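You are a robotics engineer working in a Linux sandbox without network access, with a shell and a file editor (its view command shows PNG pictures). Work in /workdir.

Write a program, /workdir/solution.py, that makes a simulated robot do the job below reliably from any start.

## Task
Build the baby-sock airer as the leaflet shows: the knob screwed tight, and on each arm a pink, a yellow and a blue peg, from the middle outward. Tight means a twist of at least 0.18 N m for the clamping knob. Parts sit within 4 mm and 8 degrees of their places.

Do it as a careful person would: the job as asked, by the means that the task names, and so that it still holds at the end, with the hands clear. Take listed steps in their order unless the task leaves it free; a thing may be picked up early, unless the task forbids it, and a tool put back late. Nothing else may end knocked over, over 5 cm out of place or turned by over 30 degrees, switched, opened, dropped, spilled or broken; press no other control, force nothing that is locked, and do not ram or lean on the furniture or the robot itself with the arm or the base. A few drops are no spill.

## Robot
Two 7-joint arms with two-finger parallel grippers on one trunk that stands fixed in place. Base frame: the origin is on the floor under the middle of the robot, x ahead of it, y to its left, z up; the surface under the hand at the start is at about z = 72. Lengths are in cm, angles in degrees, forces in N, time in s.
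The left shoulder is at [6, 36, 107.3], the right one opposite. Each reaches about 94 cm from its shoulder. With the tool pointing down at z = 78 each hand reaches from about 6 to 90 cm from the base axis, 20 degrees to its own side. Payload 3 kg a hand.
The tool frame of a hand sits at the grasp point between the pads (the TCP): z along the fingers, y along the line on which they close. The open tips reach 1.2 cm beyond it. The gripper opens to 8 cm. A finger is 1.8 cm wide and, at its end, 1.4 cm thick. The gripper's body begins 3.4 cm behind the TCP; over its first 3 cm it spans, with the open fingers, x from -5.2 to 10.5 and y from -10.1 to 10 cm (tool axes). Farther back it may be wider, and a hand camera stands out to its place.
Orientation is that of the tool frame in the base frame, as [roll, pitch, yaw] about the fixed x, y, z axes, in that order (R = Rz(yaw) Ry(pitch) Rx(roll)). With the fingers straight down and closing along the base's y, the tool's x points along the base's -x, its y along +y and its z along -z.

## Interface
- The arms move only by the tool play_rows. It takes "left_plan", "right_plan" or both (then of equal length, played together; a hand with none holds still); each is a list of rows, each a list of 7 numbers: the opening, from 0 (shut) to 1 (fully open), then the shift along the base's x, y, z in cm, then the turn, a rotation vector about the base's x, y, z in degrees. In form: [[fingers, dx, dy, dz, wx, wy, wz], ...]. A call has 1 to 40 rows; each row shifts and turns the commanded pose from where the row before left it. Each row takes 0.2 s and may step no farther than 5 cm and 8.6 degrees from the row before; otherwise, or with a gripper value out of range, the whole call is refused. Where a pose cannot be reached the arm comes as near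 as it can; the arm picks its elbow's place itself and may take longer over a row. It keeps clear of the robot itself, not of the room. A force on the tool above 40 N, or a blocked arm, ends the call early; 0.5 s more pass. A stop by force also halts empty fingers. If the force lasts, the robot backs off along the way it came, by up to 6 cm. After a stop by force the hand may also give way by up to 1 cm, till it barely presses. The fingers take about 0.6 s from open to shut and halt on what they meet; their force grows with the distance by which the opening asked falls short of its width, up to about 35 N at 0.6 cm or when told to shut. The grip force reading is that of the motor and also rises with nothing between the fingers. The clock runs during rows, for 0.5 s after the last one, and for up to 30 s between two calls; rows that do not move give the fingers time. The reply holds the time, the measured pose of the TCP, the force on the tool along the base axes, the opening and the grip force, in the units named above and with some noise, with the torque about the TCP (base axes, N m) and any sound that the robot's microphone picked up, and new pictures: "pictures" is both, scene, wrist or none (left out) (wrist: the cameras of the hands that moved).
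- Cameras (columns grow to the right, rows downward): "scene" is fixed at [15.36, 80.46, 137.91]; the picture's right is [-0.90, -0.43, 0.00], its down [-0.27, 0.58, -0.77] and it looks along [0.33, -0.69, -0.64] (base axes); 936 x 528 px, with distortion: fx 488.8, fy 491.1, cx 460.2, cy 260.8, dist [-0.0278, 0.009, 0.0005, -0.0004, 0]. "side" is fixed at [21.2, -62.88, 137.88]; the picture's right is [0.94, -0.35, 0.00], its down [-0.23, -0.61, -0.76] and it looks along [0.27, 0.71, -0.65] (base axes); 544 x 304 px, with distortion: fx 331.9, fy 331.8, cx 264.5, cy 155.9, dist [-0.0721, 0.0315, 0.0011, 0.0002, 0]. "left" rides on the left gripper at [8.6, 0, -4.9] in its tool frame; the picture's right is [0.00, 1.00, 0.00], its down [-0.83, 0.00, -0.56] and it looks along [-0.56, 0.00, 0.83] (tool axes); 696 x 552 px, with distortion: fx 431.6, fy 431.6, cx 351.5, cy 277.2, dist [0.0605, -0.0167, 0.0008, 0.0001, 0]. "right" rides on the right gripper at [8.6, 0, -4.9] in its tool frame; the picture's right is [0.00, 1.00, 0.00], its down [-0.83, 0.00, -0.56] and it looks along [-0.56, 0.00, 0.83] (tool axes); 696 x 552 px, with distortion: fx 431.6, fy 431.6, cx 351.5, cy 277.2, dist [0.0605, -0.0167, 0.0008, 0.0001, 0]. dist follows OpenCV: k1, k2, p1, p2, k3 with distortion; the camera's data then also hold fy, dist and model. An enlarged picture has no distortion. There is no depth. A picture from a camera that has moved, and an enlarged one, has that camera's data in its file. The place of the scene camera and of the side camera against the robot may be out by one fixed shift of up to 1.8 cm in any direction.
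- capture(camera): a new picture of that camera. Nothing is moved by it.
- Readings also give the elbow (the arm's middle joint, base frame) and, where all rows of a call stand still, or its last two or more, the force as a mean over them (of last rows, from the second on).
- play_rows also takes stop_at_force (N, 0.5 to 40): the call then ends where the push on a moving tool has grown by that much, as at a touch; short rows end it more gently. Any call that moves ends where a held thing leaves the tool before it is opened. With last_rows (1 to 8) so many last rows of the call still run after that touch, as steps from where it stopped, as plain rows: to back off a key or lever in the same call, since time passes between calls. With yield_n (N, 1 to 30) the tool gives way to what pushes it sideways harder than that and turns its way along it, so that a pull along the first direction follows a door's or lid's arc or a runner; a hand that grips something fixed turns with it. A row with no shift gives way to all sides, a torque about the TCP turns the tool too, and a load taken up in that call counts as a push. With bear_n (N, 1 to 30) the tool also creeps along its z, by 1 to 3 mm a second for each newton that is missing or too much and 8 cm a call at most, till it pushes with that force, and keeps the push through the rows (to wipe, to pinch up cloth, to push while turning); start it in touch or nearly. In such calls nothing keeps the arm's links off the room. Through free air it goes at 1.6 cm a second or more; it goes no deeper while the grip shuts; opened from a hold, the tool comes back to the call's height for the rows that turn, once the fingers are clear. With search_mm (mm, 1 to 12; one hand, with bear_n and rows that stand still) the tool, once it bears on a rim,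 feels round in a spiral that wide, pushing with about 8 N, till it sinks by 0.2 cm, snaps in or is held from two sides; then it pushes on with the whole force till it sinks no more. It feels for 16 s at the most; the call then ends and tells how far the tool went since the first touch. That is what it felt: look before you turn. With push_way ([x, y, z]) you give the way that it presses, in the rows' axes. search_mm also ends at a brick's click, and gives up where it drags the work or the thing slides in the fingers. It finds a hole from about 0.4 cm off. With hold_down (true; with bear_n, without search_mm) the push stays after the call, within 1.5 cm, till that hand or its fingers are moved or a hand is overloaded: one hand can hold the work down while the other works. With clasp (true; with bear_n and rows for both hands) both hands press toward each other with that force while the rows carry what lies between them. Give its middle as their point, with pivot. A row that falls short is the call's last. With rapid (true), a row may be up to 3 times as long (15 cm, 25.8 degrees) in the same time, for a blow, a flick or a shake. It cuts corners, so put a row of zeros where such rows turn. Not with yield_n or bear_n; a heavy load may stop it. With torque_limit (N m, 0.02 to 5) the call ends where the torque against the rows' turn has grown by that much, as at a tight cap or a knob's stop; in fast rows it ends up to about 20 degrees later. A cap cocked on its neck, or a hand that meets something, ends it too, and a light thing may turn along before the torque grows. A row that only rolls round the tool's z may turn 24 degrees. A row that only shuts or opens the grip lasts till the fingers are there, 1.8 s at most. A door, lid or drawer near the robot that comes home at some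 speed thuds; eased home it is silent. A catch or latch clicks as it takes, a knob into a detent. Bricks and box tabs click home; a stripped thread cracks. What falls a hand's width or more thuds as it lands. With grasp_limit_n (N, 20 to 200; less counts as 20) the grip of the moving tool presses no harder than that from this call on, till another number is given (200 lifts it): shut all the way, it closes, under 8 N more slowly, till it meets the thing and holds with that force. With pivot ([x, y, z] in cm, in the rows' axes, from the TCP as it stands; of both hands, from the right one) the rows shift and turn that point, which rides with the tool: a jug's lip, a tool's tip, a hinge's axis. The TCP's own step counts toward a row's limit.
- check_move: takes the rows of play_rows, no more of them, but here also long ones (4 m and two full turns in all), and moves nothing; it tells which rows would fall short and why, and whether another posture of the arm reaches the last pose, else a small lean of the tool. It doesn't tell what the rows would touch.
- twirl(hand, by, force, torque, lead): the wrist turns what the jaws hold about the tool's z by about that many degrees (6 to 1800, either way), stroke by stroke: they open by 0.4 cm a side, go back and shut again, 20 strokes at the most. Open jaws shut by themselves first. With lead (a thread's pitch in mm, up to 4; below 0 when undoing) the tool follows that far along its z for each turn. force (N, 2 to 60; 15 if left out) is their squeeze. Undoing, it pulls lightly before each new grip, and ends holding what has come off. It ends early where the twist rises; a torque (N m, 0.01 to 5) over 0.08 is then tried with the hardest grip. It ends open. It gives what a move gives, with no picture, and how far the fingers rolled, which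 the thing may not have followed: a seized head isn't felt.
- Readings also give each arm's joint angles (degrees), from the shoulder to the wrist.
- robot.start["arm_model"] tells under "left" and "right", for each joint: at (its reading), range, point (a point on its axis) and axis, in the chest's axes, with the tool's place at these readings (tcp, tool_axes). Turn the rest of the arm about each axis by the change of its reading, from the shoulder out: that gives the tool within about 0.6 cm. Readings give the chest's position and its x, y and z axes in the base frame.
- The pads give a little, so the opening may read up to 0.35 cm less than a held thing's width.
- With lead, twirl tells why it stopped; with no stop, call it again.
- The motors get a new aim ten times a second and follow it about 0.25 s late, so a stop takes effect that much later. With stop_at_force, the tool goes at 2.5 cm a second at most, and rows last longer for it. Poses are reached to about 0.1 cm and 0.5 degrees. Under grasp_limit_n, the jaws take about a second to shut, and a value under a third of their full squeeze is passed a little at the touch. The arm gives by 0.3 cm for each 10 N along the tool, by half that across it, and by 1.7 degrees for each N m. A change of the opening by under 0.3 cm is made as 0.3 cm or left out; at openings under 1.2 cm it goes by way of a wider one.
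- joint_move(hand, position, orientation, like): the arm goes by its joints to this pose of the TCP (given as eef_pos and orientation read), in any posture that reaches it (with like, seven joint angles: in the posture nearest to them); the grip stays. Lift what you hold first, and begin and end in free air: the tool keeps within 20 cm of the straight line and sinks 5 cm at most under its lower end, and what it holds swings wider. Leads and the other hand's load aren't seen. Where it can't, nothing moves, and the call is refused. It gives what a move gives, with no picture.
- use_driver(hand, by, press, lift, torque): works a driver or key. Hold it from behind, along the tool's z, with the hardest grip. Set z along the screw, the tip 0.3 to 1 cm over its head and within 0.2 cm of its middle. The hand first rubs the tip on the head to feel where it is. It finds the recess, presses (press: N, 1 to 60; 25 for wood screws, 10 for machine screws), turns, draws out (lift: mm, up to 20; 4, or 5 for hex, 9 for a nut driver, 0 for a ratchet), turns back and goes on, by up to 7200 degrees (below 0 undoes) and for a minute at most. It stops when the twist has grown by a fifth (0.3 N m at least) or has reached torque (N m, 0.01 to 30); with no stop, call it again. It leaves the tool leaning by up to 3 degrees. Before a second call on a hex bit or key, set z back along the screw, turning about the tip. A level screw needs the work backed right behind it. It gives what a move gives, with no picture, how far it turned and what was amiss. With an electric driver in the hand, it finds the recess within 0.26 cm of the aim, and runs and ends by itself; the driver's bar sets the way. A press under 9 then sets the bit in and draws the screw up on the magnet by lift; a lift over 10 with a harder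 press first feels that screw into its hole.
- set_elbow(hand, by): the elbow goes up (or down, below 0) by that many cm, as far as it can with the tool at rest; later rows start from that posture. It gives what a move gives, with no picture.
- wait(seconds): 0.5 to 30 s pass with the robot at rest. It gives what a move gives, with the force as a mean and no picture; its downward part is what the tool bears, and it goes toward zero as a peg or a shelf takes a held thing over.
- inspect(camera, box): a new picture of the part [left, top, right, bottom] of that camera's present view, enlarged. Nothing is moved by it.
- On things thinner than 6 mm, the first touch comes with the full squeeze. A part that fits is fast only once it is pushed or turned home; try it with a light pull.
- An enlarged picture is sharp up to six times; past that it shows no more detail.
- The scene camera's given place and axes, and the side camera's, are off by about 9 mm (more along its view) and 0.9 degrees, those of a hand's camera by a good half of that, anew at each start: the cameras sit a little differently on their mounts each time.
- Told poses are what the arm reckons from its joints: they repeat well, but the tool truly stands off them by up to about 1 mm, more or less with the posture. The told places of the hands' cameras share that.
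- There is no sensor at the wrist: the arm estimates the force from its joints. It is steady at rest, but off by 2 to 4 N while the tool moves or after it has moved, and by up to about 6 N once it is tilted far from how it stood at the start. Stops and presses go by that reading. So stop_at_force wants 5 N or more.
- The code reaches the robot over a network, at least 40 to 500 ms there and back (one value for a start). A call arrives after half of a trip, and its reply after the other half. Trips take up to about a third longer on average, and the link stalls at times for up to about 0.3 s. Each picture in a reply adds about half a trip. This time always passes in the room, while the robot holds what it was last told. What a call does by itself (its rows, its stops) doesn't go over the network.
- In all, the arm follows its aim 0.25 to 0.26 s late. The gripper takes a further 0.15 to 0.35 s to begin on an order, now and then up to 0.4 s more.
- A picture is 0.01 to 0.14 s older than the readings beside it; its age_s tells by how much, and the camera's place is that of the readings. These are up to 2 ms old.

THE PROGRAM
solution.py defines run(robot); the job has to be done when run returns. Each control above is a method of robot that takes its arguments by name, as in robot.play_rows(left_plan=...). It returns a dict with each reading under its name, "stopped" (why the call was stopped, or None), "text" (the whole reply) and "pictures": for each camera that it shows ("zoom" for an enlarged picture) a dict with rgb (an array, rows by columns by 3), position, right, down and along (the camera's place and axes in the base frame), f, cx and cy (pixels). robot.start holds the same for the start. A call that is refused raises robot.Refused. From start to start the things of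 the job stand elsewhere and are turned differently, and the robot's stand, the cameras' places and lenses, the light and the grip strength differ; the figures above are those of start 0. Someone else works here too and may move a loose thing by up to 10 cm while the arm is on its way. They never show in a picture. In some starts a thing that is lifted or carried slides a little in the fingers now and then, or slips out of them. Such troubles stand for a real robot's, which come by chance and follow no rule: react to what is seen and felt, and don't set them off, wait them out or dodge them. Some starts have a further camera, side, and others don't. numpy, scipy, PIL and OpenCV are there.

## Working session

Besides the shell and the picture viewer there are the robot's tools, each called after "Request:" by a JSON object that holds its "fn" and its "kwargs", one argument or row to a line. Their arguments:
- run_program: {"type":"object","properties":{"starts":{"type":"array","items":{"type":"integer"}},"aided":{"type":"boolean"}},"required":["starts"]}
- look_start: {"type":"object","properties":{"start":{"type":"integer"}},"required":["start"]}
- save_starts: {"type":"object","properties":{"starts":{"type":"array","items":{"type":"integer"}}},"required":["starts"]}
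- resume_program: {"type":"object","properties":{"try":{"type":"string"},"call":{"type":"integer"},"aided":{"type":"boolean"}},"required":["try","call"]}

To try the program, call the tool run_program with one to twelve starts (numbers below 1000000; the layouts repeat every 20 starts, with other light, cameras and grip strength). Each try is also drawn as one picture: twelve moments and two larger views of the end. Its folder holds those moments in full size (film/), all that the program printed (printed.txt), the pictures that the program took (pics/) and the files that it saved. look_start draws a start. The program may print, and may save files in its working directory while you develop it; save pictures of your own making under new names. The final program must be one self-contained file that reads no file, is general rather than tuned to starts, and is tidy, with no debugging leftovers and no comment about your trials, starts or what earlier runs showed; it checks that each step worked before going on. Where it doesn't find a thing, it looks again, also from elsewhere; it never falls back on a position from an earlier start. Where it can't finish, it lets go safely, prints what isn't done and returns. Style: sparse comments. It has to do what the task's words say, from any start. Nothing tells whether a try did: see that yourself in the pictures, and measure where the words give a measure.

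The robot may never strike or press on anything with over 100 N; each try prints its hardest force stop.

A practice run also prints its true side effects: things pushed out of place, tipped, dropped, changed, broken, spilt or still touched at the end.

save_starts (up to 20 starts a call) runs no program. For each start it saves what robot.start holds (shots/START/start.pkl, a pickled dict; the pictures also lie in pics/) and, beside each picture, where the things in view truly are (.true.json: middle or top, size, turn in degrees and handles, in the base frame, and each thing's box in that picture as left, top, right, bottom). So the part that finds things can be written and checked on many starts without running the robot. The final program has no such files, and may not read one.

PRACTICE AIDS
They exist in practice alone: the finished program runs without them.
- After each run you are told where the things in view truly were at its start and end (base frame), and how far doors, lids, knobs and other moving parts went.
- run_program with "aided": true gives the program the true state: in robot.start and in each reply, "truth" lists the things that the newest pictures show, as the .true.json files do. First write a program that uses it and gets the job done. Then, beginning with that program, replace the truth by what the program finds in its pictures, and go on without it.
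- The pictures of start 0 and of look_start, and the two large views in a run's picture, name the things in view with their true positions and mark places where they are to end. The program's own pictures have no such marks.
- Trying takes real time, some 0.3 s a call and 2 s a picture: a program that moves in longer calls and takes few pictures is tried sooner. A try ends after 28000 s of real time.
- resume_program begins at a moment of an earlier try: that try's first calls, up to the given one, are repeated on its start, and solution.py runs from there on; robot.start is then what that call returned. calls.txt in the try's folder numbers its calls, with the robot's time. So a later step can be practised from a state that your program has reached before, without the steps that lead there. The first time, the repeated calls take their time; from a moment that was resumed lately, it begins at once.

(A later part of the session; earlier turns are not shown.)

```bash
cd /workdir && cat src/60_parts.py src/70_world.py
```

```text
# ------------------------------------------------------------------- parts

class Kind:
    """What is known of a sort of part.

    sites: where the fingers can take it, as (point, width, how far beyond the
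    TCP the point lies, [(bearing of the closing line, cost)]).
    height: how high it stands over the table when it is laid out.
    falls: how else it may come to lie.
    """

    def __init__(self, name, shape, colour, period, height, sites=(), falls=()):
        self.name, self.shape, self.colour = name, shape, colour
        self.period, self.height, self.sites, self.falls = period, height, sites, falls
        self.match = 0.55 if colour == "metal" else 0.66

    def yaws(self, period):
        size = (self.shape.high - self.shape.low)[:3 if period == 360 else 2].max()
        return np.arange(0, period, min(12, 80 / size)) if period else [0.0]

    def resting(self):
        """The poses in which it can lie on the plane z = 0, round the origin."""
        for rest in (np.eye(4), *self.falls):
            pose = rest @ shift(*-self.shape.middle)
            pose = shift(z=-apply(pose, self.shape.points)[:, 2].min()) @ pose
            for yaw in self.yaws(self.period if abs(rest[2, 2]) > 0.99 else 360):
                yield turn(z=yaw) @ pose

    def grasps(self, leans):
        for point, width, depth, bearings in self.sites:
            for (bearing, cost), flip, lean in itertools.product(bearings, (0, 180), leans):
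                pose = shift(*point) @ turn(z=bearing + flip) @ turn(y=lean) @ DOWN @ shift(z=-depth)
                yield pose, width, cost + 1.5 * (self.shape is ARM and flip > 0)


class Part:
    """A thing on the table; its pose is kept relative to what carries it."""

    def __init__(self, kind, pose):
        self.kind, self.shape, self.name = kind, kind.shape, kind.name
        self.carrier, self.local = None, pose
        self.seated = self.lost = False
        self.home, self.site, self.width, self.tried = pose, np.zeros(3), 0.0, []

    @property
    def pose(self):
        return self.carrier.pose @ self.local if self.carrier else self.local

    @pose.setter
    def pose(self, pose):
        self.local = inv(self.carrier.pose) @ pose if self.carrier else pose

    @property
    def middle(self):
        return apply(self.pose, self.shape.middle)

    @property
    def hangs(self):
        return self.shape is PEG and tilt_of(self.pose) < 10

    def attach(self, carrier):
        pose = self.pose
        self.carrier = carrier
        self.pose = pose

    def lose(self):
        self.attach(None)
        self.seated, self.lost = False, True


ANY_WAY = [(b, 0) for b in range(0, 180, 30)]
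SQUARE = [(0, 0), (90, 0)]
PEG_WAYS = [(0, 0), (30, 1), (-30, 1), (50, 2), (-50, 2), (70, 3), (-70, 3), (90, 3)]
ARM_SITES = [((x, 0, 0.55), 2.8 if x > 1.85 else 1.8, 0.5, [(0, cost)])
             for x, cost in ((5.35, 0), (3.2, 3), (0.4, 5), (8.0, 5), (10.8, 9))]
KINDS = {kind.name: kind for kind in [
    Kind("foot", FOOT, "green", 90, 0),
    Kind("dish", DISH, "white", 0, TRAY_FLOOR, [((0, 0, 0.75), 5.4, 0.97, ANY_WAY)]),
    Kind("mast", MAST, "metal", 90, TRAY_FLOOR, [((0, 0, 13.75), 1.4, 0.3, SQUARE)], [turn(y=88)]),
    Kind("hub", HUB, "green", 90, TRAY_FLOOR, [((0, 0, 1.5), 5.9, 0.55, SQUARE)], [turn(y=90)]),
    Kind("arm", ARM, "white", 360, RAIL_TOP, ARM_SITES, [turn(x=90), turn(x=-90), turn(x=180)]),
    Kind("knob", KNOB, "green", 0, TRAY_FLOOR, [((0, 0, 1.35), 3.0, 0.55, ANY_WAY)], [turn(y=111), turn(y=180)]),
    *[Kind(f"{colour} peg", PEG, colour, 0, RACK_TOP, [((0, 0, 0.72), 2.2, 0.8, PEG_WAYS)],
           [turn(y=85), turn(x=85), turn(x=180)]) for colour in SLOTS],
]}
NEEDED = {name: 4 if kind.shape in (ARM, PEG) else 1 for name, kind in KINDS.items()}


# ------------------------------------------------------------- the table top

# The share of its edge samples that a part has to show to be recognised.
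ENOUGH = {FOOT: 0.4, DISH: 0.4, HUB: 0.25, KNOB: 0.35, ARM: 0.2, PEG: 0.07, MAST: 0.15}


class Table:
    """Where everything is, and what the pictures say about it."""

    def __init__(self):
        self.height = 72.0
        self.parts = []
        self.rack = self.tray = None

    def named(self, name):
        return [part for part in self.parts if part.name == name]

    def standing(self, pose, over=0.0):
        """The pose set level, this high over the table."""
        return shift(*pose[:2, 3], self.height + over) @ turn(z=yaw_of(pose))

    def solids(self, without=()):
        stands = [(shape, pose) for shape, pose in ((RACK, self.rack), (TRAY, self.tray)) if pose is not None]
        return [(p.shape, p.pose) for p in self.parts if p not in without and not p.lost] + stands

    def screens(self, view, shape, pose, without=()):
        """What may stand between the camera and this shape."""
        middle, eye = apply(pose, shape.middle), view.pose[:3, 3]
        reach = norm(shape.high - shape.low) / 2
        sight = np.linspace(middle, eye, 20)
        near = []
        for other, where in self.solids(without):
            local = apply(inv(where), sight)
            if norm(local - np.clip(local, other.low, other.high), axis=1).min() < reach + 1:
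                near.append((other, where))
        return near

    def clearance(self, points, without=()):
        least = points[:, 2].min() - self.height
        for shape, pose in self.solids(without):
            local = apply(inv(pose), points)
            local = local[((local > shape.low - 3) & (local < shape.high + 3)).all(1)]
            if len(local):
                least = min(least, shape.distance(local).min())
        return least

    def straddles_rim(self, part):
        """Whether the part sits level across the tray's rim, and so may be wedged on it."""
        if self.tray is None or tilt_of(part.pose) > 5:
            return False
        points = apply(inv(self.tray) @ part.pose, part.shape.inner)
        outside = TRAY.blocks[0].flat_distance(points[points[:, 2] < TRAY_RIM + 0.2]) > 0
        return 0 < outside.sum() < len(outside)

    def refit(self, views, part, sigma, offsets, variants=(), pivot=None):
        """Fit the part where it should be, and where a sweep of it and its variants puts it."""
        shape, screens = part.shape, self.screens(views[-1], part.shape, part.pose, [part])
        result = near = fit(views, shape, part.pose, sigma, 0.3, screens, pivot)
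        if near.share < 0.9:
            for pose in [near.pose] + sweep(views, shape, [part.pose, *variants], offsets, screens):
                other = fit(views, shape, pose, sigma, 0.3, screens, pivot)
                apart = min(2, shape.apart(other.pose, near.pose))
                if other.share > max(result.share + 0.03, near.share + 0.08 * apart):
                    result = other
        for view in views: dev_fit(view, part.name, part.shape, part.pose, result, screens)  #DEV
        return result

    def refit_peg(self, view, peg):
        """A peg in its slot either hangs by its head or stands on its neck."""
        screens, fits = self.screens(view, PEG, peg.pose, [peg]), []
        for height in (0, PEG_NECK):
            leaning = [peg.pose @ turn(*lean) @ shift(z=height) for lean in square(5, 5)]
            for pose in [peg.pose @ shift(z=height)] + sweep([view], PEG, leaning, square(0.1, 0.1), screens, 1):
                fits.append(fit([view], PEG, pose, (0.08, 0.08, 0.05, 3, 3, 1), 0.3, screens, -height * EZ))
        best = max(fits, key=lambda f: f.share)
        dev_fit(view, peg.name, PEG, peg.pose, best, screens)  #DEV
        return best

    def refit_airer(self, view):
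        """Place the foot and all that it carries, which may have been pushed or turned."""
        foot = self.named("foot")[0]
        airer = Group([(p.shape, inv(foot.pose) @ p.pose) for p in self.parts if p.seated or p is foot])
        poses = sweep([view], airer, [foot.pose @ turn(z=yaw) for yaw in np.arange(-45, 45, 1.5)], square(11, 0.3))
        poses += [nudge(foot.pose, np.r_[gap(foot.pose, pose)[:3], 0, 0, yaw])
                  for pose in poses[:1] for yaw in range(-40, 41, 10)]
        fits = [fit([view], airer, pose, (0.4, 0.4, 0.03, 0.05, 0.05, 3), 0.5) for pose in poses]
        best = max(fits, key=lambda f: f.share, default=None)
        if best: log("NOTE airer", round(best.share, 2), gap(foot.pose, best.pose))  #DEV
        if best and best.share > 0.55:
            foot.pose = self.standing(best.pose)
            return True
        return False

    def anchors(self, view, kind, height):
        """Groups of table points near which a part of this kind may lie."""
        size = np.sort(kind.shape.high - kind.shape.low)
        scale = view.f / (view.pose[2, 3] - height)
        mask = np.uint8(colour_mask(view, kind.colour))
        for part in self.parts:
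            if part.kind.colour == kind.colour and not part.lost and not (part.shape is FOOT and part.seated):
                outline = cv2.convexHull(np.int32(view.project(apply(part.pose, part.shape.points)).clip(-9e3, 9e3)))
                for thickness in (-1, int(0.8 * scale) + 1):
                    cv2.drawContours(mask, [outline], 0, 0, thickness)
        mask = cv2.morphologyEx(mask, cv2.MORPH_OPEN, np.ones((3, 3), np.uint8))
        for outline in cv2.findContours(mask, cv2.RETR_EXTERNAL, cv2.CHAIN_APPROX_SIMPLE)[0]:
            if cv2.contourArea(outline) < 0.05 * size[0] * size[1] * scale ** 2:
                continue
            flat = np.float32([view.at_height(uv, height)[:2] for uv in cv2.convexHull(outline)[:, 0]])
            centre, sides, _ = cv2.minAreaRect(flat)
            if max(sides) < 0.28 * size[2]:
                continue
            points = [centre]
            if max(sides) > size[2] + 4:
                grid = itertools.product(*(np.arange(max(a, -90), min(b, 90) + 2, 4.0)
                                           for a, b in zip(flat.min(0), flat.max(0))))
                points = [p for p in grid if cv2.pointPolygonTest(flat, tuple(map(float, p)), True) > -1]
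            points = [p for p in points if 22 < p[0] < 76 and abs(p[1]) < 80]
            if 0 < len(points) < 40:
                yield points

    def detect(self, view, kind):
        """Upright parts of this kind in the view that are not yet known."""
        shape, z, found = kind.shape, self.height + kind.height, []
        for points in self.anchors(view, kind, z + shape.middle[2]):
            poses = [shift(*p, z) @ turn(z=yaw) @ shift(*-shape.middle[:2])
                     for p in points for yaw in kind.yaws(kind.period)]
            for pose in sweep([view], shape, poses, square(2.3), colour=kind.colour):
                screens = self.screens(view, shape, pose)
                result = fit([view], shape, pose, (0.5, 0.5, 0.03, 0.7, 0.7, 5), 0.5, screens)
                if result.share > 0.6 and result.count > ENOUGH[shape] * len(shape.points):
                    if colour_share([view], kind.colour, apply(result.pose, shape.inner), screens) > 0.6:
                        found.append(result)
                        dev_fit(view, "detect " + kind.name, shape, pose, result, screens)  #DEV
        return found

    def suspects(self, view, part, niches):
        """Poses in which a view from above may show a lost part, the likeliest first."""
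        shape, colour, z = part.shape, part.kind.colour, self.height + 0.3
        screens = self.solids([part])
        guesses = sweep([view], shape, niches, square(0.6, 0.2), screens, colour=colour)
        points = sorted((np.r_[p, z] for group in self.anchors(view, part.kind, z + 1) for p in group),
                        key=lambda point: norm(point - part.middle))[:10]
        if shape in (MAST, ARM):
            points = [*points[:4], *(view.at_height(view.centre, z) + square(9, 9))]
        rest = view.without(screens)
        for i, point in enumerate(points):
            if all(norm(point - other) > 2 for other in points[:i]):
                poses = [shift(*point) @ pose for pose in part.kind.resting()]
                lifts = np.outer((0, 2, 7) if shape is PEG else (0, 2), unit(view.pose[:3, 3] - point))
                offsets = (square(4.5, 0.3) + lifts[:, None]).reshape(-1, 3)
                guesses += sweep([rest], shape, poses, offsets, keep=4, colour=colour)
        guesses = [g for g in guesses if not self.explained(view, apply(g, shape.probes), part)]

        def merit(guess):
            result = fit([view], shape, guess, (0.3, 0.3, 0.5, 6, 6, 6), 0.3, screens)
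            unexplained = match(rest, shape, result.pose, np.zeros((1, 3)), screens, colour)[0]
            return result.share * min(1, result.count / (ENOUGH[shape] * len(shape.points))) + unexplained

        guesses = distinct(shape, [(merit(guess), guess) for guess in guesses], 0.75, 20)
        for g in guesses[:5]: log("  suspect", round(merit(g), 2), apply(g, shape.middle), round(tilt_of(g)), round(yaw_of(g)))  #DEV
        return guesses

    def identify(self, views, part, guesses):
        """The pose of a lost part, from guesses that match the first of several views."""
        shape, colour = part.shape, part.kind.colour
        screens = self.solids([part])
        leans = [np.zeros(3)] + [apply(turn(z=a), EX * tilt) for a in range(0, 360, 90) for tilt in (9, 18, 30)]
        ranked = []
        for guess in guesses:
            middle = apply(guess, shape.middle)
            length = guess[:3, (shape.high - shape.low).argmax()]
            heading = turn(z=np.degrees(np.arctan2(length[1], length[0])))
            poses = [nudge(guess, np.r_[0, 0, 0, apply(heading, lean)], middle) for lean in leans]
            ray = unit(views[0].pose[:3, 3] - middle)
            offsets = np.vstack([square(0.5) + ray * t for t in np.arange(self.height + 0.4 - middle[2], 8, 0.35)])
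            ranked += sweep(views, shape, poses, offsets, keep=1, colour=colour)
        fits = [fit(views, shape, pose, (0.4, 0.4, 0.4, 6, 6, 6), 0.5, screens)
                for pose in sweep(views, shape, ranked, square(0), screens, 4, colour)]
        for f in fits: [dev_fit(v, "identify " + part.name, shape, f.pose, f, screens) for v in views[:3 if f.share == max(g.share for g in fits) else 0]]; log("  cand", round(f.share, 2), f.count, apply(f.pose, shape.middle), round(tilt_of(f.pose)), round(colour_share(views, colour, apply(f.pose, shape.inner), screens), 2))  #DEV
        fits = [f for f in fits if f.share > 0.58 and f.count > 2 * ENOUGH[shape] * len(shape.points)
                and (shape is MAST or colour_share(views, colour, apply(f.pose, shape.inner), screens) > 0.5)
                and not self.taken(apply(f.pose, shape.inner))]
        return max(fits, key=lambda f: (f.share - 0.5) * np.sqrt(f.count)).pose if fits else None

    def explained(self, view, points, part):
        """Whether the view shows another part of the same kind at these points."""
        for other in self.named(part.name):
            if not other.lost:
                outline = cv2.convexHull(np.float32(view.project(apply(other.pose, other.shape.points))))
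                if np.mean([cv2.pointPolygonTest(outline, tuple(uv), False) > 0 for uv in view.project(points)]) > 0.7:
                    return True
        return False

    def taken(self, points):
        """Whether the points lie in a known part."""
        return any((shape.distance(apply(inv(pose), points)) < 0).mean() > 0.1 for shape, pose in self.solids())

    def add(self, name, pose):
        if name in self.missing() and not self.taken(apply(pose, KINDS[name].shape.inner)):
            self.parts.append(Part(KINDS[name], pose))

    def take_stock(self, views, least):
        for name in ("foot", "dish", "hub", "knob", "arm"):
            if name in self.missing():
                found = [result for view in views for result in self.detect(view, KINDS[name])]
                for result in sorted(found, key=lambda result: -result.share):
                    if result.share > least:
                        self.add(name, result.pose)

    def missing(self):
        return [name for name, count in NEEDED.items() if len(self.named(name)) < count]

    def find_tray(self, views):
        """The mast mirrors the room, so it is found by way of the tray that holds it."""
        middle = views[-1].at_height(views[-1].centre, self.height)
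        poses = sweep(views[:1], TRAY, [shift(*middle) @ turn(z=yaw) for yaw in np.arange(-90, 90, 1.5)], square(15, 0.3))
        fits = [fit(views, TRAY, pose, (0.5, 0.5, 0.05, 0.1, 0.1, 2), 0.5, self.solids()) for pose in poses]
        best = max(fits, key=lambda f: f.share, default=None)
        if not best or best.share < 0.5:
            return
        ranked = []
        for pose in turned(self.standing(best.pose), 2):
            upright = pose @ shift(*HOLDER, TRAY_FLOOR)
            result = fit(views, MAST, upright, (0.1, 0.1, 0.1, 0.5, 0.5, 1), 0.3, [(TRAY, pose)])
            log("  detect tray", round(best.share, 2), "mast", round(result.share, 2), upright[:3, 3])  #DEV
            ranked.append((result.share, pose, result.pose))
        share, self.tray, mast = max(ranked, key=lambda entry: entry[0])
        if share > 0.45:
            self.add("mast", mast)

    def find_rack(self, views):
        """Fit the rack round the coloured heads, and read which peg hangs in each slot."""
        view, top = views[0], self.height + RACK_TOP
        mask = np.uint8(np.any([colour_mask(view, colour) for colour in ("pink", "blue")], axis=0))
        _, _, sizes, spots = cv2.connectedComponentsWithStats(cv2.erode(mask, np.ones((5, 5), np.uint8)))
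        spots = np.array([view.at_height(uv, top + 1) for uv in spots[1:]]).reshape(-1, 3)
        near = norm(spots[:, None] - spots, axis=2) < 16
        if not len(spots):
            return
        spots = spots[near[near.sum(1).argmax()]]
        middle = (spots.min(0) + spots.max(0)) / 2
        poses = [shift(*middle[:2], self.height) @ turn(z=yaw) for yaw in np.arange(-90, 90, 1.5)]
        fits = [fit([view], FULL_RACK, pose, (0.5, 0.5, 0.1, 0.2, 0.2, 3), 0.3)
                for pose in sweep(views, FULL_RACK, sweep([view], FULL_RACK, poses, square(6)), square(4.5))]
        for f in fits: dev_fit(view, "rack", FULL_RACK, f.pose, f, [])  #DEV
        best = max(fits, key=lambda f: f.share, default=None)
        if best and best.share > 0.6:
            rack = self.standing(best.pose)
            for slot in RACK_SLOTS:
                pose = rack @ shift(*slot, RACK_TOP) @ turn(z=90)
                votes = {colour: colour_share(views, colour, apply(pose, PEG_FACE)) for colour in SLOTS}
                colour = max(votes, key=votes.get)
                log("  detect slot", slot, colour, votes[colour])  #DEV
                if votes[colour] > 0.2:
                    self.add(f"{colour} peg", pose)
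            beside = sum(apply(inv(rack), arm.middle)[0] for arm in self.named("arm"))
            self.rack = rack @ turn(z=180 * (beside < 0))
```

```bash
cd /workdir && sed -n 1,400p src/80_build.py
```

```text
# ---------------------------------------------------------------- building

class Joint:
    """How a part goes onto its support.

    seats: its possible final poses on the support. marks: heights over the seat
    at which it enters something, the first being where it first may touch.
    tip: the point of the part that has to be aimed.
    """

    def __init__(self, support, seats, marks, tip=(0, 0, 0), sight=0.8):
        self.support, self.seats, self.marks = support, seats, marks
        self.tip, self.sight = np.array(tip, float), sight
        self.seat, self.short, self.part = seats[0], 0.0, None

    def goal(self, height=0.0):
        return self.support.pose @ self.seat @ shift(z=height)

    def has(self, part):
        """Whether the part is in this joint, if only partly."""
        offset = apply(inv(self.goal()), part.pose[:3, 3])
        return norm(offset[:2]) < 0.8 and -1 < offset[2] < self.marks[0] + 0.3


SMALL_LEANS, ALL_LEANS = (0, 12, 22), (0, 12, 22, 32, 40, 47, 54, 65)
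Option = namedtuple("Option", "cost hand part grasp width joint seat short spare", defaults=[0.0, 1.3])


class Builder:
    def __init__(self, robot):
        self.hands = self.left, self.right = Hand(robot, "left"), Hand(robot, "right")
        self.left.other, self.right.other = self.right, self.left
        self.table = Table()
        self.busy, self.front = self.left, np.inf

    # -- moving about

    def move_both(self, goals):
        routes = [hand.route(goal) for hand, goal in zip(self.hands, goals)]
        count = max(map(len, routes)) + 1
        for first in range(0, count, 40):
            plans = {}
            for hand, route in zip(self.hands, routes):
                plans.update(hand.plan((route + [route[-1]] * count)[first:min(first + 40, count)]))
            if self.left.call("play_rows", **plans)["stopped"]:
                raise Setback("a hand was stopped on its way")

    def room_for(self, hand, pose, opening, without=(), touching=()):
        """The least spare room of the fingers and of the hand's body at this pose."""
        finger = FINGER_POINTS + EY * opening / 2
        fingers = apply(pose, np.vstack([finger, finger * [1, -1, 1]]))
        return min(self.table.clearance(fingers, [*without, *touching]),
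                   self.table.clearance(hand.body(pose), without) - 0.4)

    def headroom(self, hand, pose, without=()):
        """The least spare room of the hand's body as it comes down to this pose."""
        points = (hand.body(pose) + np.arange(1, 19)[:, None, None] * EZ).reshape(-1, 3)
        low = points[:, 2] <= max(self.table.height + 21, points[:, 2].min())
        return self.table.clearance(points[low], without)

    def is_free(self, hand, poses, margin):
        held = [hand.holds] if hand.holds else []
        for pose in poses:
            if self.room_for(hand, pose, max(hand.width, hand.opening), held) < margin:
                return False
            for part in held:
                if self.table.clearance(apply(pose @ part.local, part.shape.points[::3]), held) < margin:
                    return False
        return True

    def way_to(self, hand, goal):
        """Up, across and down, no higher than the things between demand."""
        start = hand.aim
        base, free = min(start[2, 3], goal[2, 3]), []
        for z in np.arange(base, max(base, self.table.height + 42) + 1, 2.0):
            over_start, over_goal = (shift(z=max(0, z - pose[2, 3])) @ pose for pose in (start, goal))
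            up = rows_between(start, over_start) if z > start[2, 3] + 0.01 else []
            down = rows_between(over_goal, goal, pace=3.0) if z > goal[2, 3] + 0.01 else []
            across = hand.route(over_goal, over_start)
            between = [nudge(a, gap(a, b) / 2) for a, b in zip([over_start] + across, across)]
            if self.is_free(hand, between + across[:-1], 1.8):
                free.append(up + across + down)
                if len(free) == 3 or hand.arm.reaches(across):
                    return free[0 if len(free) == 3 else -1]
        return free[0] if free else up + across + down

    def go(self, hand, goal, last=()):
        """Travel to the goal, and on through the poses last."""
        self.make_way(hand, goal)
        if hand.twisted() and not hand.holds:
            self.back_off(hand)
        for _ in range(2):
            way = [*self.way_to(hand, goal), *last]
            before = way[-2] if len(way) > 1 else hand.aim
            way.insert(-1, nudge(before, gap(before, way[-1]) * 0.8))
            stopped = hand.follow(way)
            self.check_hold(hand)
            miss = gap(hand.pose, way[-1])
            if norm(miss[:3]) < 0.6 and norm(miss[3:]) < 2.5:
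                return
            self.back_off(hand)
            if stopped:
                break
        raise Setback(f"the {hand.name} hand did not get there ({stopped or 'out of reach'})")

    def intrusion(self, pose):
        """How far the hand reaches toward the leaflet, which leans back behind the foot."""
        x, _, z = (apply(pose, BODY_POINTS[::7]) - (self.front, 0, self.table.height)).T
        return np.max((x - 0.57 * z)[z < 29], initial=0)

    def back_off(self, hand):
        up = shift(z=max(0, self.table.height + 34 - hand.aim[2, 3])) @ hand.aim
        if hand.arm.reaches(up):
            hand.follow(rows_between(hand.aim, up))
        hand.follow(rows_between(hand.aim, hand.eased(up[2, 3])))
        self.check_hold(hand)
        hand.untwist()

    def park(self, hand, aside=50):
        goal = shift(40, aside * hand.side, self.table.height + 36) @ DOWN
        for _ in range(2):
            hand.follow(self.way_to(hand, goal))
            self.check_hold(hand)
            if norm(gap(hand.pose, goal)[:3]) < 3:
                return
            self.back_off(hand)

    def make_way(self, hand, goal):
        other = hand.other
        if (goal[1, 3] - other.pose[1, 3]) * hand.side < 40:
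            aside = np.clip(goal[1, 3] * other.side + 48, 50, 66)
            if other.pose[1, 3] * other.side < aside - 3:
                self.park(other, aside)

    def check_hold(self, hand):
        part = hand.holds
        if part and abs(hand.width - part.width) > 0.6:
            part.lose()
            hand.holds = None
            log("DROP", part.name, part.middle)  #DEV
            raise Setback(f"the {part.name} left the fingers")

    # -- looking

    def calibrate(self, hand, views, parts):
        """Find how the camera sits on the hand, from its fingers and from parts seen in all views."""
        mount, table = hand.mount, self.table
        pairs = [(view, marks, ()) for view in views for marks in FINGER_MARKS]
        pairs += [(view, p.shape, table.screens(view, p.shape, p.pose, [p])) for view in views for p in parts]
        first = 7 + 7 * len(views)
        poses = [table.standing(p.pose, p.kind.height) for p in parts]

        def placed(x):
            return [shift(z=x[6]) @ nudge(pose, step) for pose, step in zip(poses, x[first:].reshape(-1, 6))]

        def locate(x):
            seat, errors = nudge(mount, x[:6]), x[7:first].reshape(-1, 7)
            local = [inv(CAMERA @ seat) @ shift(y=side * (view.width / 2 + error[6]))
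                     for view, error in zip(views, errors) for side in (1, -1)]
            cameras = [inv(nudge(view.told @ seat, error)) for view, error in zip(views, errors)]
            return local + [camera @ pose for camera in cameras for pose in placed(x)]

        sigma = [0.5, 0.5, 0.7, 0.4, 0.4, 0.4, 0.1] + ([0.04] * 6 + [0.01]) * len(views)
        sigma += [0.4, 0.4, 0.03, 0.1, 0.1, 1] * len(parts)
        x, _, hits = solve(pairs, locate, sigma, 0.8 if parts else 0.5)
        hand.mount = nudge(mount, x[:6])
        for view in views:
            view.pose = view.told @ hand.mount
        for part, pose in zip(parts, placed(x)):
            part.pose = pose
        log("calibrate", hand.name, gap(np.eye(4), hand.mount), x[6:7], np.array([h.mean() if len(h) else 0 for h in hits]))  #DEV
        return table.height + x[6]

    def find_fingers(self, hand, view):
        """A first guess at the camera's seat, from where the fingers show."""
        field = edge_directions(view, 3.0)
        steps = np.arange(-1.2, 1.21, 0.08)
        offsets = np.float32(list(itertools.product(steps, steps, np.arange(-2.1, 2.11, 0.15))))
        scores = np.zeros(len(offsets))
        for marks, side in zip(FINGER_MARKS, (1, -1)):
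            local = inv(CAMERA) @ shift(y=side * view.width / 2)
            points = np.float32(apply(local, marks.points[::3]))
            along = view.pixels(points + 0.01 * marks.along[::3] @ local[:3, :3].T) - view.pixels(points)
            ny, nx = unit(along).T * [[-1], [1]]
            values = cv2.remap(field, np.float32(view.pixels(points - offsets[:, None])), None, cv2.INTER_NEAREST)
            scores += values.reshape(len(offsets), -1) @ np.c_[nx * nx - ny * ny, 2 * nx * ny].ravel()
        hand.mount = shift(*offsets[scores.argmax()])
        self.calibrate(hand, [view], [])

    def survey(self):
        """Calibrate the hands' cameras and find all the parts."""
        table = self.table
        views = {hand: [] for hand in self.hands}
        targets = {self.left: np.array([48, 30, table.height]), self.right: np.array([48, -20, table.height])}
        self.move_both([hand.viewpoint(targets[hand], 53, lean=29) for hand in self.hands])
        for hand in self.hands:
            view = hand.look()
            hand.wood = wood_tone(view)[0]
            self.find_fingers(hand, view)
            views[hand].append(view)
        table.take_stock(views[self.left] + views[self.right], 0.72)
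        marks = {self.left: table.named("dish") + table.named("hub"), self.right: table.named("arm")}
        targets.update({hand: np.mean([p.middle for p in parts], axis=0) for hand, parts in marks.items() if parts})
        for yaw, opening in ((65, 3.0), (-50, 7.0)):
            self.left.opening = self.right.opening = opening
            self.move_both([hand.viewpoint(targets[hand], distance, yaw, 10)
                            for hand, distance in zip(self.hands, (41, 34))])
            for hand in self.hands:
                views[hand].append(hand.look())
        table.height = np.mean([self.calibrate(hand, views[hand], marks[hand] + table.named("foot"))
                                for hand in self.hands])
        table.take_stock(views[self.left] + views[self.right], 0.62)
        table.find_tray(views[self.left])
        table.find_rack(views[self.right])
        for p in table.parts: log("part", p.name, p.middle, round(yaw_of(p.pose), 1), round(tilt_of(p.pose), 1))  #DEV
        self.complete_stock()
        self.front = table.named("foot")[0].middle[0] + 15

    def complete_stock(self):
        """Look from other places for whatever is missing, at last also for fallen parts."""
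        table = self.table
        for y, x in itertools.product((38, -25, 5, 55, -45), (42, 56)):
            if not table.missing():
                return
            log("NOTE missing", table.missing())  #DEV
            for hand, pose in self.lookouts(np.array([x, y, table.height]), 48, (29, 20))[:1]:
                views = [self.look_from(hand, pose)]
                table.take_stock(views, 0.62)
                if "mast" in table.missing():
                    table.find_tray(views)
                if any(KINDS[name].shape is PEG for name in table.missing()):
                    table.find_rack(views)
        while table.missing():
            kind = KINDS[table.missing()[0]]
            stand = table.rack if kind.shape in (ARM, PEG) else table.tray
            part = Part(kind, shift(48, 0, table.height) if stand is None else stand)
            part.lose()
            table.parts.append(part)
            self.find(part)

    def lookouts(self, target, distance, leans, hands=()):
        """Reachable poses from which a free hand sees the target, the easiest first."""
        found = []
        for hand in hands or [hand for hand in self.hands if not hand.holds]:
            poses = [hand.viewpoint(target, distance, yaw, lean) for yaw in range(-180, 180, 30) for lean in leans]
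            joints, costs = hand.arm.inverse(poses)
            for pose, wrist, cost in zip(poses, joints[:, 6], costs):
                if np.isinf(cost) or self.intrusion(pose):
                    continue
                if min(self.room_for(hand, pose, 8), self.headroom(hand, pose)) > 2:
                    hidden = hidden_by(self.table.solids(), target + square(2, 2), (pose @ CAMERA)[:3, 3]).mean()
                    cost += 4 * hidden + abs(wrist - hand.joints[6]) / 150 + hand.crossing(pose)
                    found.append((cost, hand, pose))
        return [entry[1:] for entry in sorted(found, key=lambda entry: entry[0])]

    def look_from(self, hand, pose, points=None):
        hand.opening = 8.0
        self.go(hand, pose)
        return hand.look(points)

    def look_around(self, hand, target, size):
        """Close pictures of the target from two sides."""
        views, frame = [], target + size * np.vstack([np.eye(3), -np.eye(3)])
        for _ in range(2):
            for _, pose in self.lookouts(target, 26, (0,), [hand]) + self.lookouts(target, 38, (0, 10), [hand]):
                if all(view.pose[:3, 2] @ (pose @ CAMERA)[:3, 2] < 0.8 for view in views):
                    views.append(self.look_from(hand, pose, frame))
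                    break
        return views

    def find(self, part, niches=()):
        """Look for a part that is not where it should be, ever farther from there."""
        table, shape = self.table, part.shape
        log("find", part.name, part.middle); dev_table(table, part, niches)  #DEV
        size = norm(shape.high - shape.low) / 2 + 4
        for step in ((0, 0), (0, 16), (0, -16), (-10, 0), (12, 0), (0, 36), (0, -36)):
            for hand, pose in self.lookouts(np.r_[part.middle[:2] + step, table.height + 3], 38, (29, 20))[:1]:
                above = self.look_from(hand, pose)
                guesses = table.suspects(above, part, [part.home, *niches])
                for _ in range(2):
                    if not guesses:
                        break
                    spots = np.array([apply(guess, shape.middle) for guess in guesses])
                    near = norm(spots - spots[0], axis=1) < size
                    views = [above] + self.look_around(hand, spots[0], size)
                    pose = table.identify(views, part, list(itertools.compress(guesses, near))[:8])
                    if pose is not None:
                        part.pose, part.lost = pose, False
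                        log("FOUND", part.name, part.middle, "tilt", round(tilt_of(pose)), "yaw", round(yaw_of(pose)))  #DEV
                        return
                    guesses = list(itertools.compress(guesses, ~near))
        raise Impasse(f"the {part.name} cannot be found")

    def overviews(self):
        """Pictures of the airer from above, one after the other."""
        top = apply(self.table.named("foot")[0].pose, STUD_TOP * EZ)
        for hand, pose in self.lookouts(top, 34, (29, 15))[:5:2]:
            yield self.look_from(hand, pose)

    def find_airer(self):
        return any(self.table.refit_airer(view) for view in self.overviews())

    def look_over(self, joints):
        """Check that each joint still has its peg; returns whether all do."""
        for view in self.overviews():
            joints = [j for j in joints if colour_share([view], j.part.kind.colour, apply(j.part.pose, PEG_FACE)) < 0.2]
            log("NOTE doubtful", [j.part.name for j in joints])  #DEV
            if not joints:
                return True
        for joint in joints:
            joint.part.lose()
            joint.part = None
        return False

    # -- taking and placing

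    def effort(self, hand, poses):
        """How awkward it is for the hand to come down to each pose, and its wrist angle there."""
        flat = poses.reshape(-1, 4, 4)
        joints, awkward = hand.arm.inverse(np.r_[flat, shift(z=7) @ flat])
        cost = awkward.reshape(2, -1).max(0)
        cost += [tilt_of(pose @ DOWN) / 20 + hand.crossing(pose) + self.intrusion(pose) for pose in flat]
        return cost.reshape(poses.shape[:-2]), joints[:len(flat), 6].reshape(poses.shape[:-2])

    def options(self, parts, joints, leans):
        """Ways to take one of the parts to one of the joints, the easiest first."""
        kind, found = parts[0].kind, []
        grasps, widths, costs = map(np.array, zip(*kind.grasps({*leans, *(-lean for lean in leans)})))
        places = [(joint, seat) for joint in joints for seat in joint.seats]
        starts = np.array([part.pose @ grasps for part in parts])
        ends = np.array([joint.support.pose @ seat @ grasps for joint, seat in places])
        for hand in self.hands:
            (picks, wrists), (puts, end_wrists) = self.effort(hand, starts), self.effort(hand, ends)
            for (p, part), (g, grasp) in itertools.product(enumerate(parts), enumerate(grasps)):
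                cost = costs[g] + picks[p, g] + abs(wrists[p, g] - hand.joints[6]) / 200
                cost += 1.5 * (hand is not self.busy)
                cost += sum(3 * (norm(gap(starts[p, g], tried)[3:]) < 15) for tried in part.tried)
                totals = cost + puts[:, g] + np.abs(end_wrists[:, g] - wrists[p, g]) / 200
                found += [Option(total, hand, part, grasp, widths[g], *place) for total, place in zip(totals, places)
                          if np.isfinite(total) and tilt_of(starts[p, g] @ DOWN) < 55]
        return sorted(found, key=lambda option: option.cost)

    def with_room(self, options):
        """The first option that leaves room for the hand, if need be by letting go short of the seat."""
        rooms = {}

        def fits(hand, pose, opening, part, taking):
            key = hand, pose.tobytes()
            if key not in rooms:
                rooms[key] = (self.room_for(hand, pose, min(8, opening), [part] * (not taking), [part]) > 0.12
                              and self.headroom(hand, pose, [part]) > 1.1)
            return rooms[key]

        concessions = ((0, 1.3), (0, 0.7), (0.4, 1.0), (0.9, 1.0), (1.6, 0.7))
        for (short, spare), option, back in itertools.product(concessions, options, (0, 0.12, 0.25)):
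            hand, part = option.hand, option.part
            start = shift(z=back) @ part.pose @ option.grasp
            grasp = inv(part.pose) @ start
            end = shift(z=short) @ option.joint.support.pose @ option.seat @ grasp
            if fits(hand, start, option.width + spare, part, True) and fits(hand, end, option.width + 0.8, part, False):
                cost = option.cost + 3 * short + 2 * (1.3 - spare)
                return option._replace(grasp=grasp, short=short, spare=spare, cost=cost)
        return None

    def choose(self, parts, joints):
        """The next move, such that the parts and joints that remain pair off well too."""
        for leans in (SMALL_LEANS, ALL_LEANS):
            options = self.options(parts, joints, leans)
            pairs = [[self.with_room([o for o in options if o.part is part and o.joint is joint])
                      for joint in joints] for part in parts]
            rows, columns = linear_sum_assignment([[o.cost if o else 1e3 for o in row] for row in pairs])
            if all(pairs[r][c] for r, c in zip(rows, columns)):
                break
        best = min(filter(None, (pairs[r][c] for r, c in zip(rows, columns))), key=lambda o: o.cost, default=None)
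        if best: log("choose", best.part.name, best.hand.name, round(best.cost, 2), "lean", round(tilt_of(best.part.pose @ best.grasp @ DOWN)), round(tilt_of(best.grasp @ DOWN)), "yaw", round(yaw_of(best.grasp)), "site", best.grasp[:3, 3], "spare", best.spare, "short", best.short)  #DEV
        return best

    def reach_for(self, option):
        """Look at the part from just above it, and put the open fingers round it."""
        hand, part, grasp = option.hand, option.part, option.grasp
        hand.opening = min(8.0, option.width + option.spare)
        hover = shift(z=7 if part.shape in (DISH, MAST) else 4)
        for _ in range(3):
            self.go(hand, hover @ part.pose @ grasp)
            corners = np.maximum(part.shape.corners * 2, [-9, -9, 0]) if part.hangs else part.shape.corners
            view = hand.look(apply(part.pose, corners))
            sigma = (0.3, 0.3, 0.15, 0.05, 0.05, 0.01) if part.hangs else (0.3, 0.3, 0.15, 0.7, 0.7, 1)
            result = self.table.refit([view], part, sigma, square(1.4, 0.2))
            if result.share < min(0.6, part.kind.match):
                part.lose()
                raise Setback(f"the {part.name} is not where it was")
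            moved = norm(apply(result.pose, part.shape.middle) - part.middle)
            part.pose = result.pose
            if moved < 0.6:
                break
        goal = part.pose @ grasp
        near = shift(z=hover[2, 3] - 2) @ goal
        way = rows_between(hand.aim, near, pace=0.5) + rows_between(near, goal, pace=0.5)
        stopped = hand.follow(way, stop_at_force=8)
```

```bash
cd /workdir && sed -n 400,770p src/80_build.py
```

```text
        stopped = hand.follow(way, stop_at_force=8)
        log("  grasp miss", gap(hand.pose, goal))  #DEV
        if norm(gap(hand.pose, goal)[:3]) > 0.35:
            hand.rise(hover[2, 3])
            raise Setback(f"the fingers did not get round the {part.name} ({stopped})")

    def close_on(self, option):
        hand, part, opening = option.hand, option.part, option.hand.opening
        hand.grip(0)
        if abs(hand.width + 0.1 - option.width) > 0.35:
            hand.grip(opening)
            hand.rise(6)
            part.lose()
            raise Setback(f"the fingers missed the {part.name}")
        part.home = part.pose
        part.site = min((site[0] for site in part.kind.sites), key=lambda point: norm(point - option.grasp[:3, 3]))
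        part.attach(hand)
        part.local = shift(y=-apply(part.local, part.site)[1]) @ part.local
        hand.holds, part.width = part, hand.width

    def take(self, option):
        self.busy, hand, part = option.hand, option.hand, option.part
        part.tried.append(part.pose @ option.grasp)
        self.make_way(hand, option.joint.goal())
        self.reach_for(option)
        if self.table.straddles_rim(part):
            self.work_loose(option)
        else:
            self.close_on(option)
        draw = 7.5 if part.hangs else 3.0 if part.shape is MAST else 2.4
        hand.follow([shift(z=z) @ hand.aim for z in (0.3, *np.arange(1.0, draw + 1, 1.3))])
        self.check_hold(hand)
        dev_drop(self, option)  #DEV

    def work_loose(self, option):
        """Hold a wedged part up a little, until the tray's own weight has drawn the tray off it."""
        hand, low = option.hand, option.hand.aim
        up = rows_between(low, shift(z=1) @ low, pace=0.25)
        hand.follow(up)
        empty = hand.load(1)
        hand.follow(rows_between(hand.aim, low, pace=0.25))
        self.close_on(option)
        hand.follow(up)
        load = laden = hand.load(1)
        for _ in range(40):
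            self.check_hold(hand)
            log("NOTE wedged", empty, load)  #DEV
            if load < max(empty + 0.9, laden - 1.5):
                return
            load = hand.load(30)
        hand.follow(rows_between(hand.aim, low, pace=0.25))
        self.let_go(hand, None)
        hand.rise(6)
        raise Impasse(f"the {option.part.name} is stuck on the tray")

    def check_grasp(self, hand, view):
        """Measure how the held part sits in the fingers; it may have slid between the pads."""
        part, axes = hand.holds, hand.pose[:3, :3]
        swung = [nudge(part.pose, np.r_[0, 0, 0, angle * axes[:, 1]], apply(hand.pose, 0.5 * EZ))
                 for angle in range(-30, 31, 3)]
        slid = square(1.5, 0.15)[:, [0, 2, 1]] @ axes.T
        sigma = (0.2, 0.2, 0.2, 3, 3, 12) if part.shape is PEG else (0.12, 0.12, 0.15, 1.5, 1.5, 1.5)
        held = self.table.refit([view], part, sigma, slid, swung, part.site)
        if held.share > part.kind.match:
            part.pose = held.pose
        return held.share > part.kind.match

    def check_support(self, views, joint):
        support, seat = joint.support, joint.seat[:3, 3]
        swung = [nudge(support.pose, np.r_[0, 0, 0, 0, 0, angle], apply(support.pose, seat)) for angle in (-3, 3)]
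        base = self.table.refit(views, support, (0.2, 0.2, 0.12, 1, 1, 1.5), square(1, 0.2, (0, -0.2, 0.2)), swung, seat)
        if base.share > support.kind.match:
            support.pose = base.pose
        return base.share > support.kind.match

    def sight(self, hand, joint, wanted):
        """Measure the held part, and its joint from so many sides; returns whether the joint was there."""
        part, views, held = hand.holds, [], False
        for pose in self.vantages(hand, joint)[:3]:
            self.go(hand, shift(z=1.5) @ pose, [pose])
            target = apply(joint.goal(joint.marks[0]), joint.tip)
            view = hand.look(np.vstack([apply(part.pose, part.shape.corners), target + square(2.5, 2.5)]))
            held |= self.check_grasp(hand, view)
            view.fingers.append((part.shape, part.pose))
            if self.check_support([*views, view], joint):
                views.append(view)
            if held and len(views) >= wanted:
                break
        return bool(views)

    def aim_at(self, hand, joint, height):
        """The pose to ask of the tool for the part to be this high over its seat."""
        return nudge(hand.aim, gap(hand.pose, joint.goal(height) @ inv(hand.holds.local)))

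    def tip_error(self, hand, joint):
        return apply(inv(joint.goal()) @ hand.holds.pose, joint.tip) - joint.tip

    def lower(self, hand, joint, end, force=5):
        """Lower the part along the joint's axis, slowly where it enters something."""
        height = self.tip_error(hand, joint)[2]
        poses = []
        while height > end:
            slow = [mark + 0.25 for mark in (*joint.marks, 0) if height > mark - 0.25]
            height = max(end, height - 0.5, min(height - 0.15, max(slow, default=height)))
            poses.append(self.aim_at(hand, joint, height))
        hand.follow(poses or [hand.aim], stop_at_force=force)
        self.check_hold(hand)
        log("  lower", self.tip_error(hand, joint), hand.force)  #DEV
        return self.tip_error(hand, joint)[2]

    def vantages(self, hand, joint):
        """Poses near the joint from which the camera sees it past the held part, the best first."""
        part, support, table = hand.holds, joint.support, self.table
        over = joint.goal(joint.marks[0] + joint.sight) @ inv(part.local)
        side = unit(over[:3, 1] * (1, 1, 0))
        near = norm((support.shape.points - joint.seat[:3, 3])[:, :2], axis=1) < 3.5
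        view, ranked = View(hand.robot.start["pictures"][hand.name]), []
        for x, y, z in itertools.product((0, 3, 6.3, 9), (0, 4.5, -4.5), (0, 3)):
            offset = x * np.cross(side, EZ) + y * side + z * EZ
            pose = shift(*offset) @ over
            if not offset.any() or (self.is_free(hand, [pose], 0.7) and not self.intrusion(pose)):
                view.pose = pose @ CAMERA @ hand.mount
                screens = [(part.shape, pose @ part.local), *hand.fingers(pose),
                           *table.screens(view, support.shape, support.pose, [part, support])]
                seen = near[Trace(view, support.shape, inv(view.pose) @ support.pose, screens).index].sum()
                ranked.append((norm(offset) - min(seen, 70) / 3, pose))
        poses, apart = [pose for _, pose in sorted(ranked, key=lambda entry: entry[0])], []
        for pose in itertools.compress(poses, np.isfinite(hand.arm.inverse(poses)[1])):
            if all(norm(gap(pose, other)[:2]) > 4 for other in apart):
                apart.append(pose)
        return apart or [over]

    def line_up(self, hand, joint):
        for height in (0.55, 0.42, 0.3):
            error = self.tip_error(hand, joint)
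            way = rows_between(hand.aim, self.aim_at(hand, joint, error[2]), pace=3) if norm(error[:2]) > 1 else []
            goal = self.aim_at(hand, joint, joint.marks[0] + height)
            hand.follow(way + rows_between(way[-1] if way else hand.aim, goal, pace=1.5))
            self.check_hold(hand)
            log("  line up", self.tip_error(hand, joint))  #DEV
            if norm(self.tip_error(hand, joint)[:2]) < 0.07:
                break

    def tenon_enters(self, hand, joint):
        """Dip an arm's tenon into its mortise; where it catches, the arm swivels in the fingers instead."""
        self.lower(hand, joint, joint.marks[0] - 0.8, force=7)
        self.check_grasp(hand, hand.look(apply(hand.holds.pose, ARM.corners)))
        log("  tenon", self.tip_error(hand, joint))  #DEV
        return self.tip_error(hand, joint)[2] < joint.marks[0] - 0.4

    def sink(self, hand, joint):
        """Lower the held part until it is seated, or until its support guides it the rest of the way."""
        shape, force = hand.holds.shape, 5
        rest = THREAD if shape is KNOB else joint.short
        for twist in (0, 3, -3, 0):
            height = self.lower(hand, joint, rest + (0.05 if shape is PEG else -0.15), force)
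            if height < rest + 0.25:
                break
            if shape is PEG and height < PEG_NECK + 0.4:
                log("JIGGLE", twist)  #DEV
                hand.jiggle(twist)
            elif force == 5:
                force = 7
            else:
                return height < rest + 0.45
        # A peg that still stands on its neck drops in once it is let go, or else is taken again.
        return True

    def insert(self, hand, joint):
        part = hand.holds
        for attempt in range(4):
            if not self.sight(hand, joint, 2 if attempt or part.shape is ARM else 1):
                self.find_airer()
                continue
            self.line_up(hand, joint)
            if (part.shape is not ARM or self.tenon_enters(hand, joint)) and self.sink(hand, joint):
                return
            log("NOTE caught", part.name)  #DEV
            lift = joint.marks[0] + joint.sight - self.tip_error(hand, joint)[2]
            hand.follow(rows_between(hand.aim, shift(*joint.goal()[:3, 2] * lift) @ hand.aim, pace=1.0))
            self.check_hold(hand)
        raise Setback(f"the {part.name} does not go in")

    def let_go(self, hand, support):
        part, hand.holds = hand.holds, None
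        part.attach(support)
        hand.grip(part.width + 0.95)
        return part

    def set_down(self, hand, place):
        """Lay the held part down at this pose, or else on what is under it."""
        goal = place @ inv(hand.holds.local)
        with contextlib.suppress(Setback):
            self.go(hand, shift(z=8) @ goal)
        if hand.holds:
            low = shift(z=goal[2, 3] - hand.aim[2, 3]) @ hand.aim
            hand.follow(rows_between(hand.aim, low, pace=0.5), stop_at_force=6)
            self.let_go(hand, None).lose()
            hand.rise(6)

    def standoff(self, hand, part, joint):
        """How high the part stands over its seat in a new picture (inf: it is not there)."""
        part.local = joint.seat
        view = hand.look(np.vstack([apply(part.pose, part.shape.corners), joint.goal()[:3, 3] + square(3, 3)]))
        if part.shape is PEG:
            self.check_support([view], joint)
            result = self.table.refit_peg(view, part)
        else:
            sagging = [part.pose @ turn(y=a) for a in (2, 4, 6, -2) if part.shape is ARM]
            offsets = square(0.6, 0.2, np.arange(0, joint.marks[0], 0.2))
            result = self.table.refit([view], part, (0.15, 0.15, 0.1, 3, 3, 3), offsets, sagging, np.zeros(3))
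        offset = gap(np.eye(4), inv(joint.goal()) @ result.pose)
        log("  seated", offset, round(result.share, 2))  #DEV
        if result.share < 0.55:
            return np.inf
        part.pose = result.pose
        return offset[2]

    def release(self, hand, joint):
        part = self.let_go(hand, joint.support)
        hand.rise(7 if part.shape in (DISH, MAST, HUB) else 4)
        height = self.standoff(hand, part, joint)
        if np.isinf(height):
            part.lose()
        if height > 0.35:
            part.attach(None)
            raise Setback(f"the {part.name} is not in its place")

    def twirl(self, hand, way, most):
        """Turn the knob until something stops it; returns how far, and why."""
        rolled, why = 0.0, ""
        for _ in range(8):
            limit = {"torque": TIGHT} if way > 0 else {}
            reply = hand.call("twirl", hand=hand.name, by=way * float(np.clip(most - rolled, 90, 1300)),
                              force=30, lead=way * PITCH, **limit)
            hand.aim, hand.opening = hand.pose, hand.width
            rolled, why = rolled + abs(reply.get("fingers rolled", 0)), reply["stopped"] or ""
            if "torque asked" in why or rolled > most - 30:
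                break
        return rolled, why

    def screw(self, hand, joint):
        """Turn the knob down its stud until it clamps the arms; undo it if it binds early."""
        part = self.let_go(hand, joint.support)
        (point, _, depth, _), axis = part.kind.sites[0], joint.goal(THREAD)
        upright = axis @ shift(*point) @ turn(z=yaw_of(inv(axis) @ hand.pose @ DOWN)) @ DOWN @ shift(z=-depth)
        hand.follow(rows_between(hand.aim, upright) + [upright])
        full = 3600 * THREAD / PITCH
        rolled, why = self.twirl(hand, 1, 2 * full)
        home = self.standoff(hand, part, joint) < 0.3 or abs(rolled - full) < 300
        if not home:
            self.twirl(hand, -1, min(rolled, full) + 180)
            hand.grip(part.width + 0.95)
        hand.rise(6)
        self.back_off(hand)
        if not home:
            part.lose()
            raise Setback("the knob does not take the thread")
        if "torque asked" not in why:
            raise Impasse("the knob is screwed down but does not tighten")

    def restage(self, part, joints):
        """Lay a part that no hand can take to its place where and how one can."""
        table, found = self.table, part.pose
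        dev_table(table, part)  #DEV
        lying = shift(*-part.middle[:2], TRAY_FLOOR - apply(found, part.shape.points)[:, 2].min()) @ found
        ground, reach = Part(part.kind, np.eye(4)), norm(part.shape.high - part.shape.low) / 2 + 1
        spots = [spot for spot in np.array([47, 0, table.height]) + square(50, 10) if abs(spot[0] - 47) < 11
                 and table.clearance(spot + square(reach, 0.5, (1, 2, 6, 15)), [part]) > 0.4]
        for spot in sorted(spots, key=lambda spot: norm(spot - part.middle)):
            for place in turned(shift(*spot), 6):
                part.pose = place @ lying
                onward = self.choose([part], joints)
                part.pose = found
                option = onward and self.choose([part], [Joint(ground, [place @ lying], [0])])
                if option:
                    log("NOTE restage", spot)  #DEV
                    self.take(option)
                    self.set_down(option.hand, option.seat)
                    return
        raise Impasse(f"no hand can take the {part.name} to its place")

    def mount(self, name, joints):
        """Put one part of this name into one of the joints."""
        log("=====", name)  #DEV
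        parts = [part for part in self.table.named(name) if not part.seated]
        niches = [joint.goal(height) for joint in joints for height in (0, *joint.marks)]
        trouble = f"the {name} cannot be brought to its place"
        for _ in range(9):
            try:
                for part in parts:
                    if part.lost:
                        self.find(part, niches)
                begun = [([part], [joint]) for part in parts for joint in joints if joint.has(part)]
                option = self.choose(*(begun[0] if begun else (parts, joints)))
                if not option:
                    self.restage(parts[0], joints)
                    continue
                hand, part, joint = option.hand, option.part, option.joint
                joint.seat, joint.short = option.seat, option.short
                self.take(option)
                self.insert(hand, joint)
                (self.screw if part.shape is KNOB else self.release)(hand, joint)
                part.seated, joint.part = True, part
                return
            except Setback as why:
                log("SETBACK", why)  #DEV
                trouble = why
                if self.busy.holds:
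                    self.set_down(self.busy, self.busy.holds.home)
        raise Impasse(trouble)

    def fill(self, name, *joints):
        while not all(joint.part for joint in joints):
            self.mount(name, [joint for joint in joints if not joint.part])
        return [joint.part for joint in joints]

    def build(self):
        self.survey()
        foot = self.table.named("foot")[0]
        self.fill("dish", Joint(foot, turned(shift(z=FOOT_TOP), 8), [SOCKET_TOP - FOOT_TOP], sight=9))
        foot.seated = True
        socket = Joint(foot, turned(shift(z=SOCKET_FLOOR), 4), [SOCKET_TOP - SOCKET_FLOOR])
        mast, = self.fill("mast", socket)
        spigot = Joint(mast, turned(shift(z=COLLAR_TOP), 4), [STUD_TOP - COLLAR_TOP, SPIGOT_TOP - COLLAR_TOP], sight=3)
        hub, = self.fill("hub", spigot)
        mortises = [Joint(hub, [seat @ shift(x=MORTISE)], [2.0], (0, 0, -2), sight=1.5)
                    for seat in turned(shift(z=HUB_TOP), 4)]
        arms = self.fill("arm", *mortises)
        clamp = COLLAR_TOP + HUB_TOP + ARM_TOP
        self.fill("knob", Joint(mast, turned(shift(z=clamp), 6), [STUD_TOP - clamp, THREAD], sight=3))
        # The knob draws the parts flat onto their seats, and may turn the foot a little.
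        for joint in (socket, spigot, *mortises):
            joint.part.local = joint.seat @ turn(z=yaw_of(inv(joint.seat) @ joint.part.local))
        self.find_airer()
        slots = {colour: [Joint(arm, turned(shift(x, 0, ARM_TOP), 2), [PEG_TIP, PEG_NECK], (0, 0, -PEG_TIP))
                          for arm in arms] for colour, x in SLOTS.items()}
        for _ in range(3):
            for colour, joints in slots.items():
                self.fill(f"{colour} peg", *joints)
            if self.look_over(sum(slots.values(), [])):
                return
        raise Impasse("not all pegs stay in their slots")

    def withdraw(self):
        for hand in (self.busy, self.busy.other):
            with contextlib.suppress(Setback):
                if hand.holds:
                    self.set_down(hand, hand.holds.home)
                self.park(hand)

    def undone(self):
        left = {name: count - sum(part.seated for part in self.table.named(name)) for name, count in NEEDED.items()}
        return ", ".join(f"{count} x {name}" for name, count in left.items() if count and name != "foot")


def run(robot):
    builder = Builder(robot)
    try:
        builder.build()
    except (Setback, Impasse) as why:
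        print(f"Not finished: {why}. Still to be fitted: {builder.undone()}.")
        log("NOTE Not finished:", why)  #DEV
    finally:
        builder.withdraw()
    dev_end(builder)  #DEV
```

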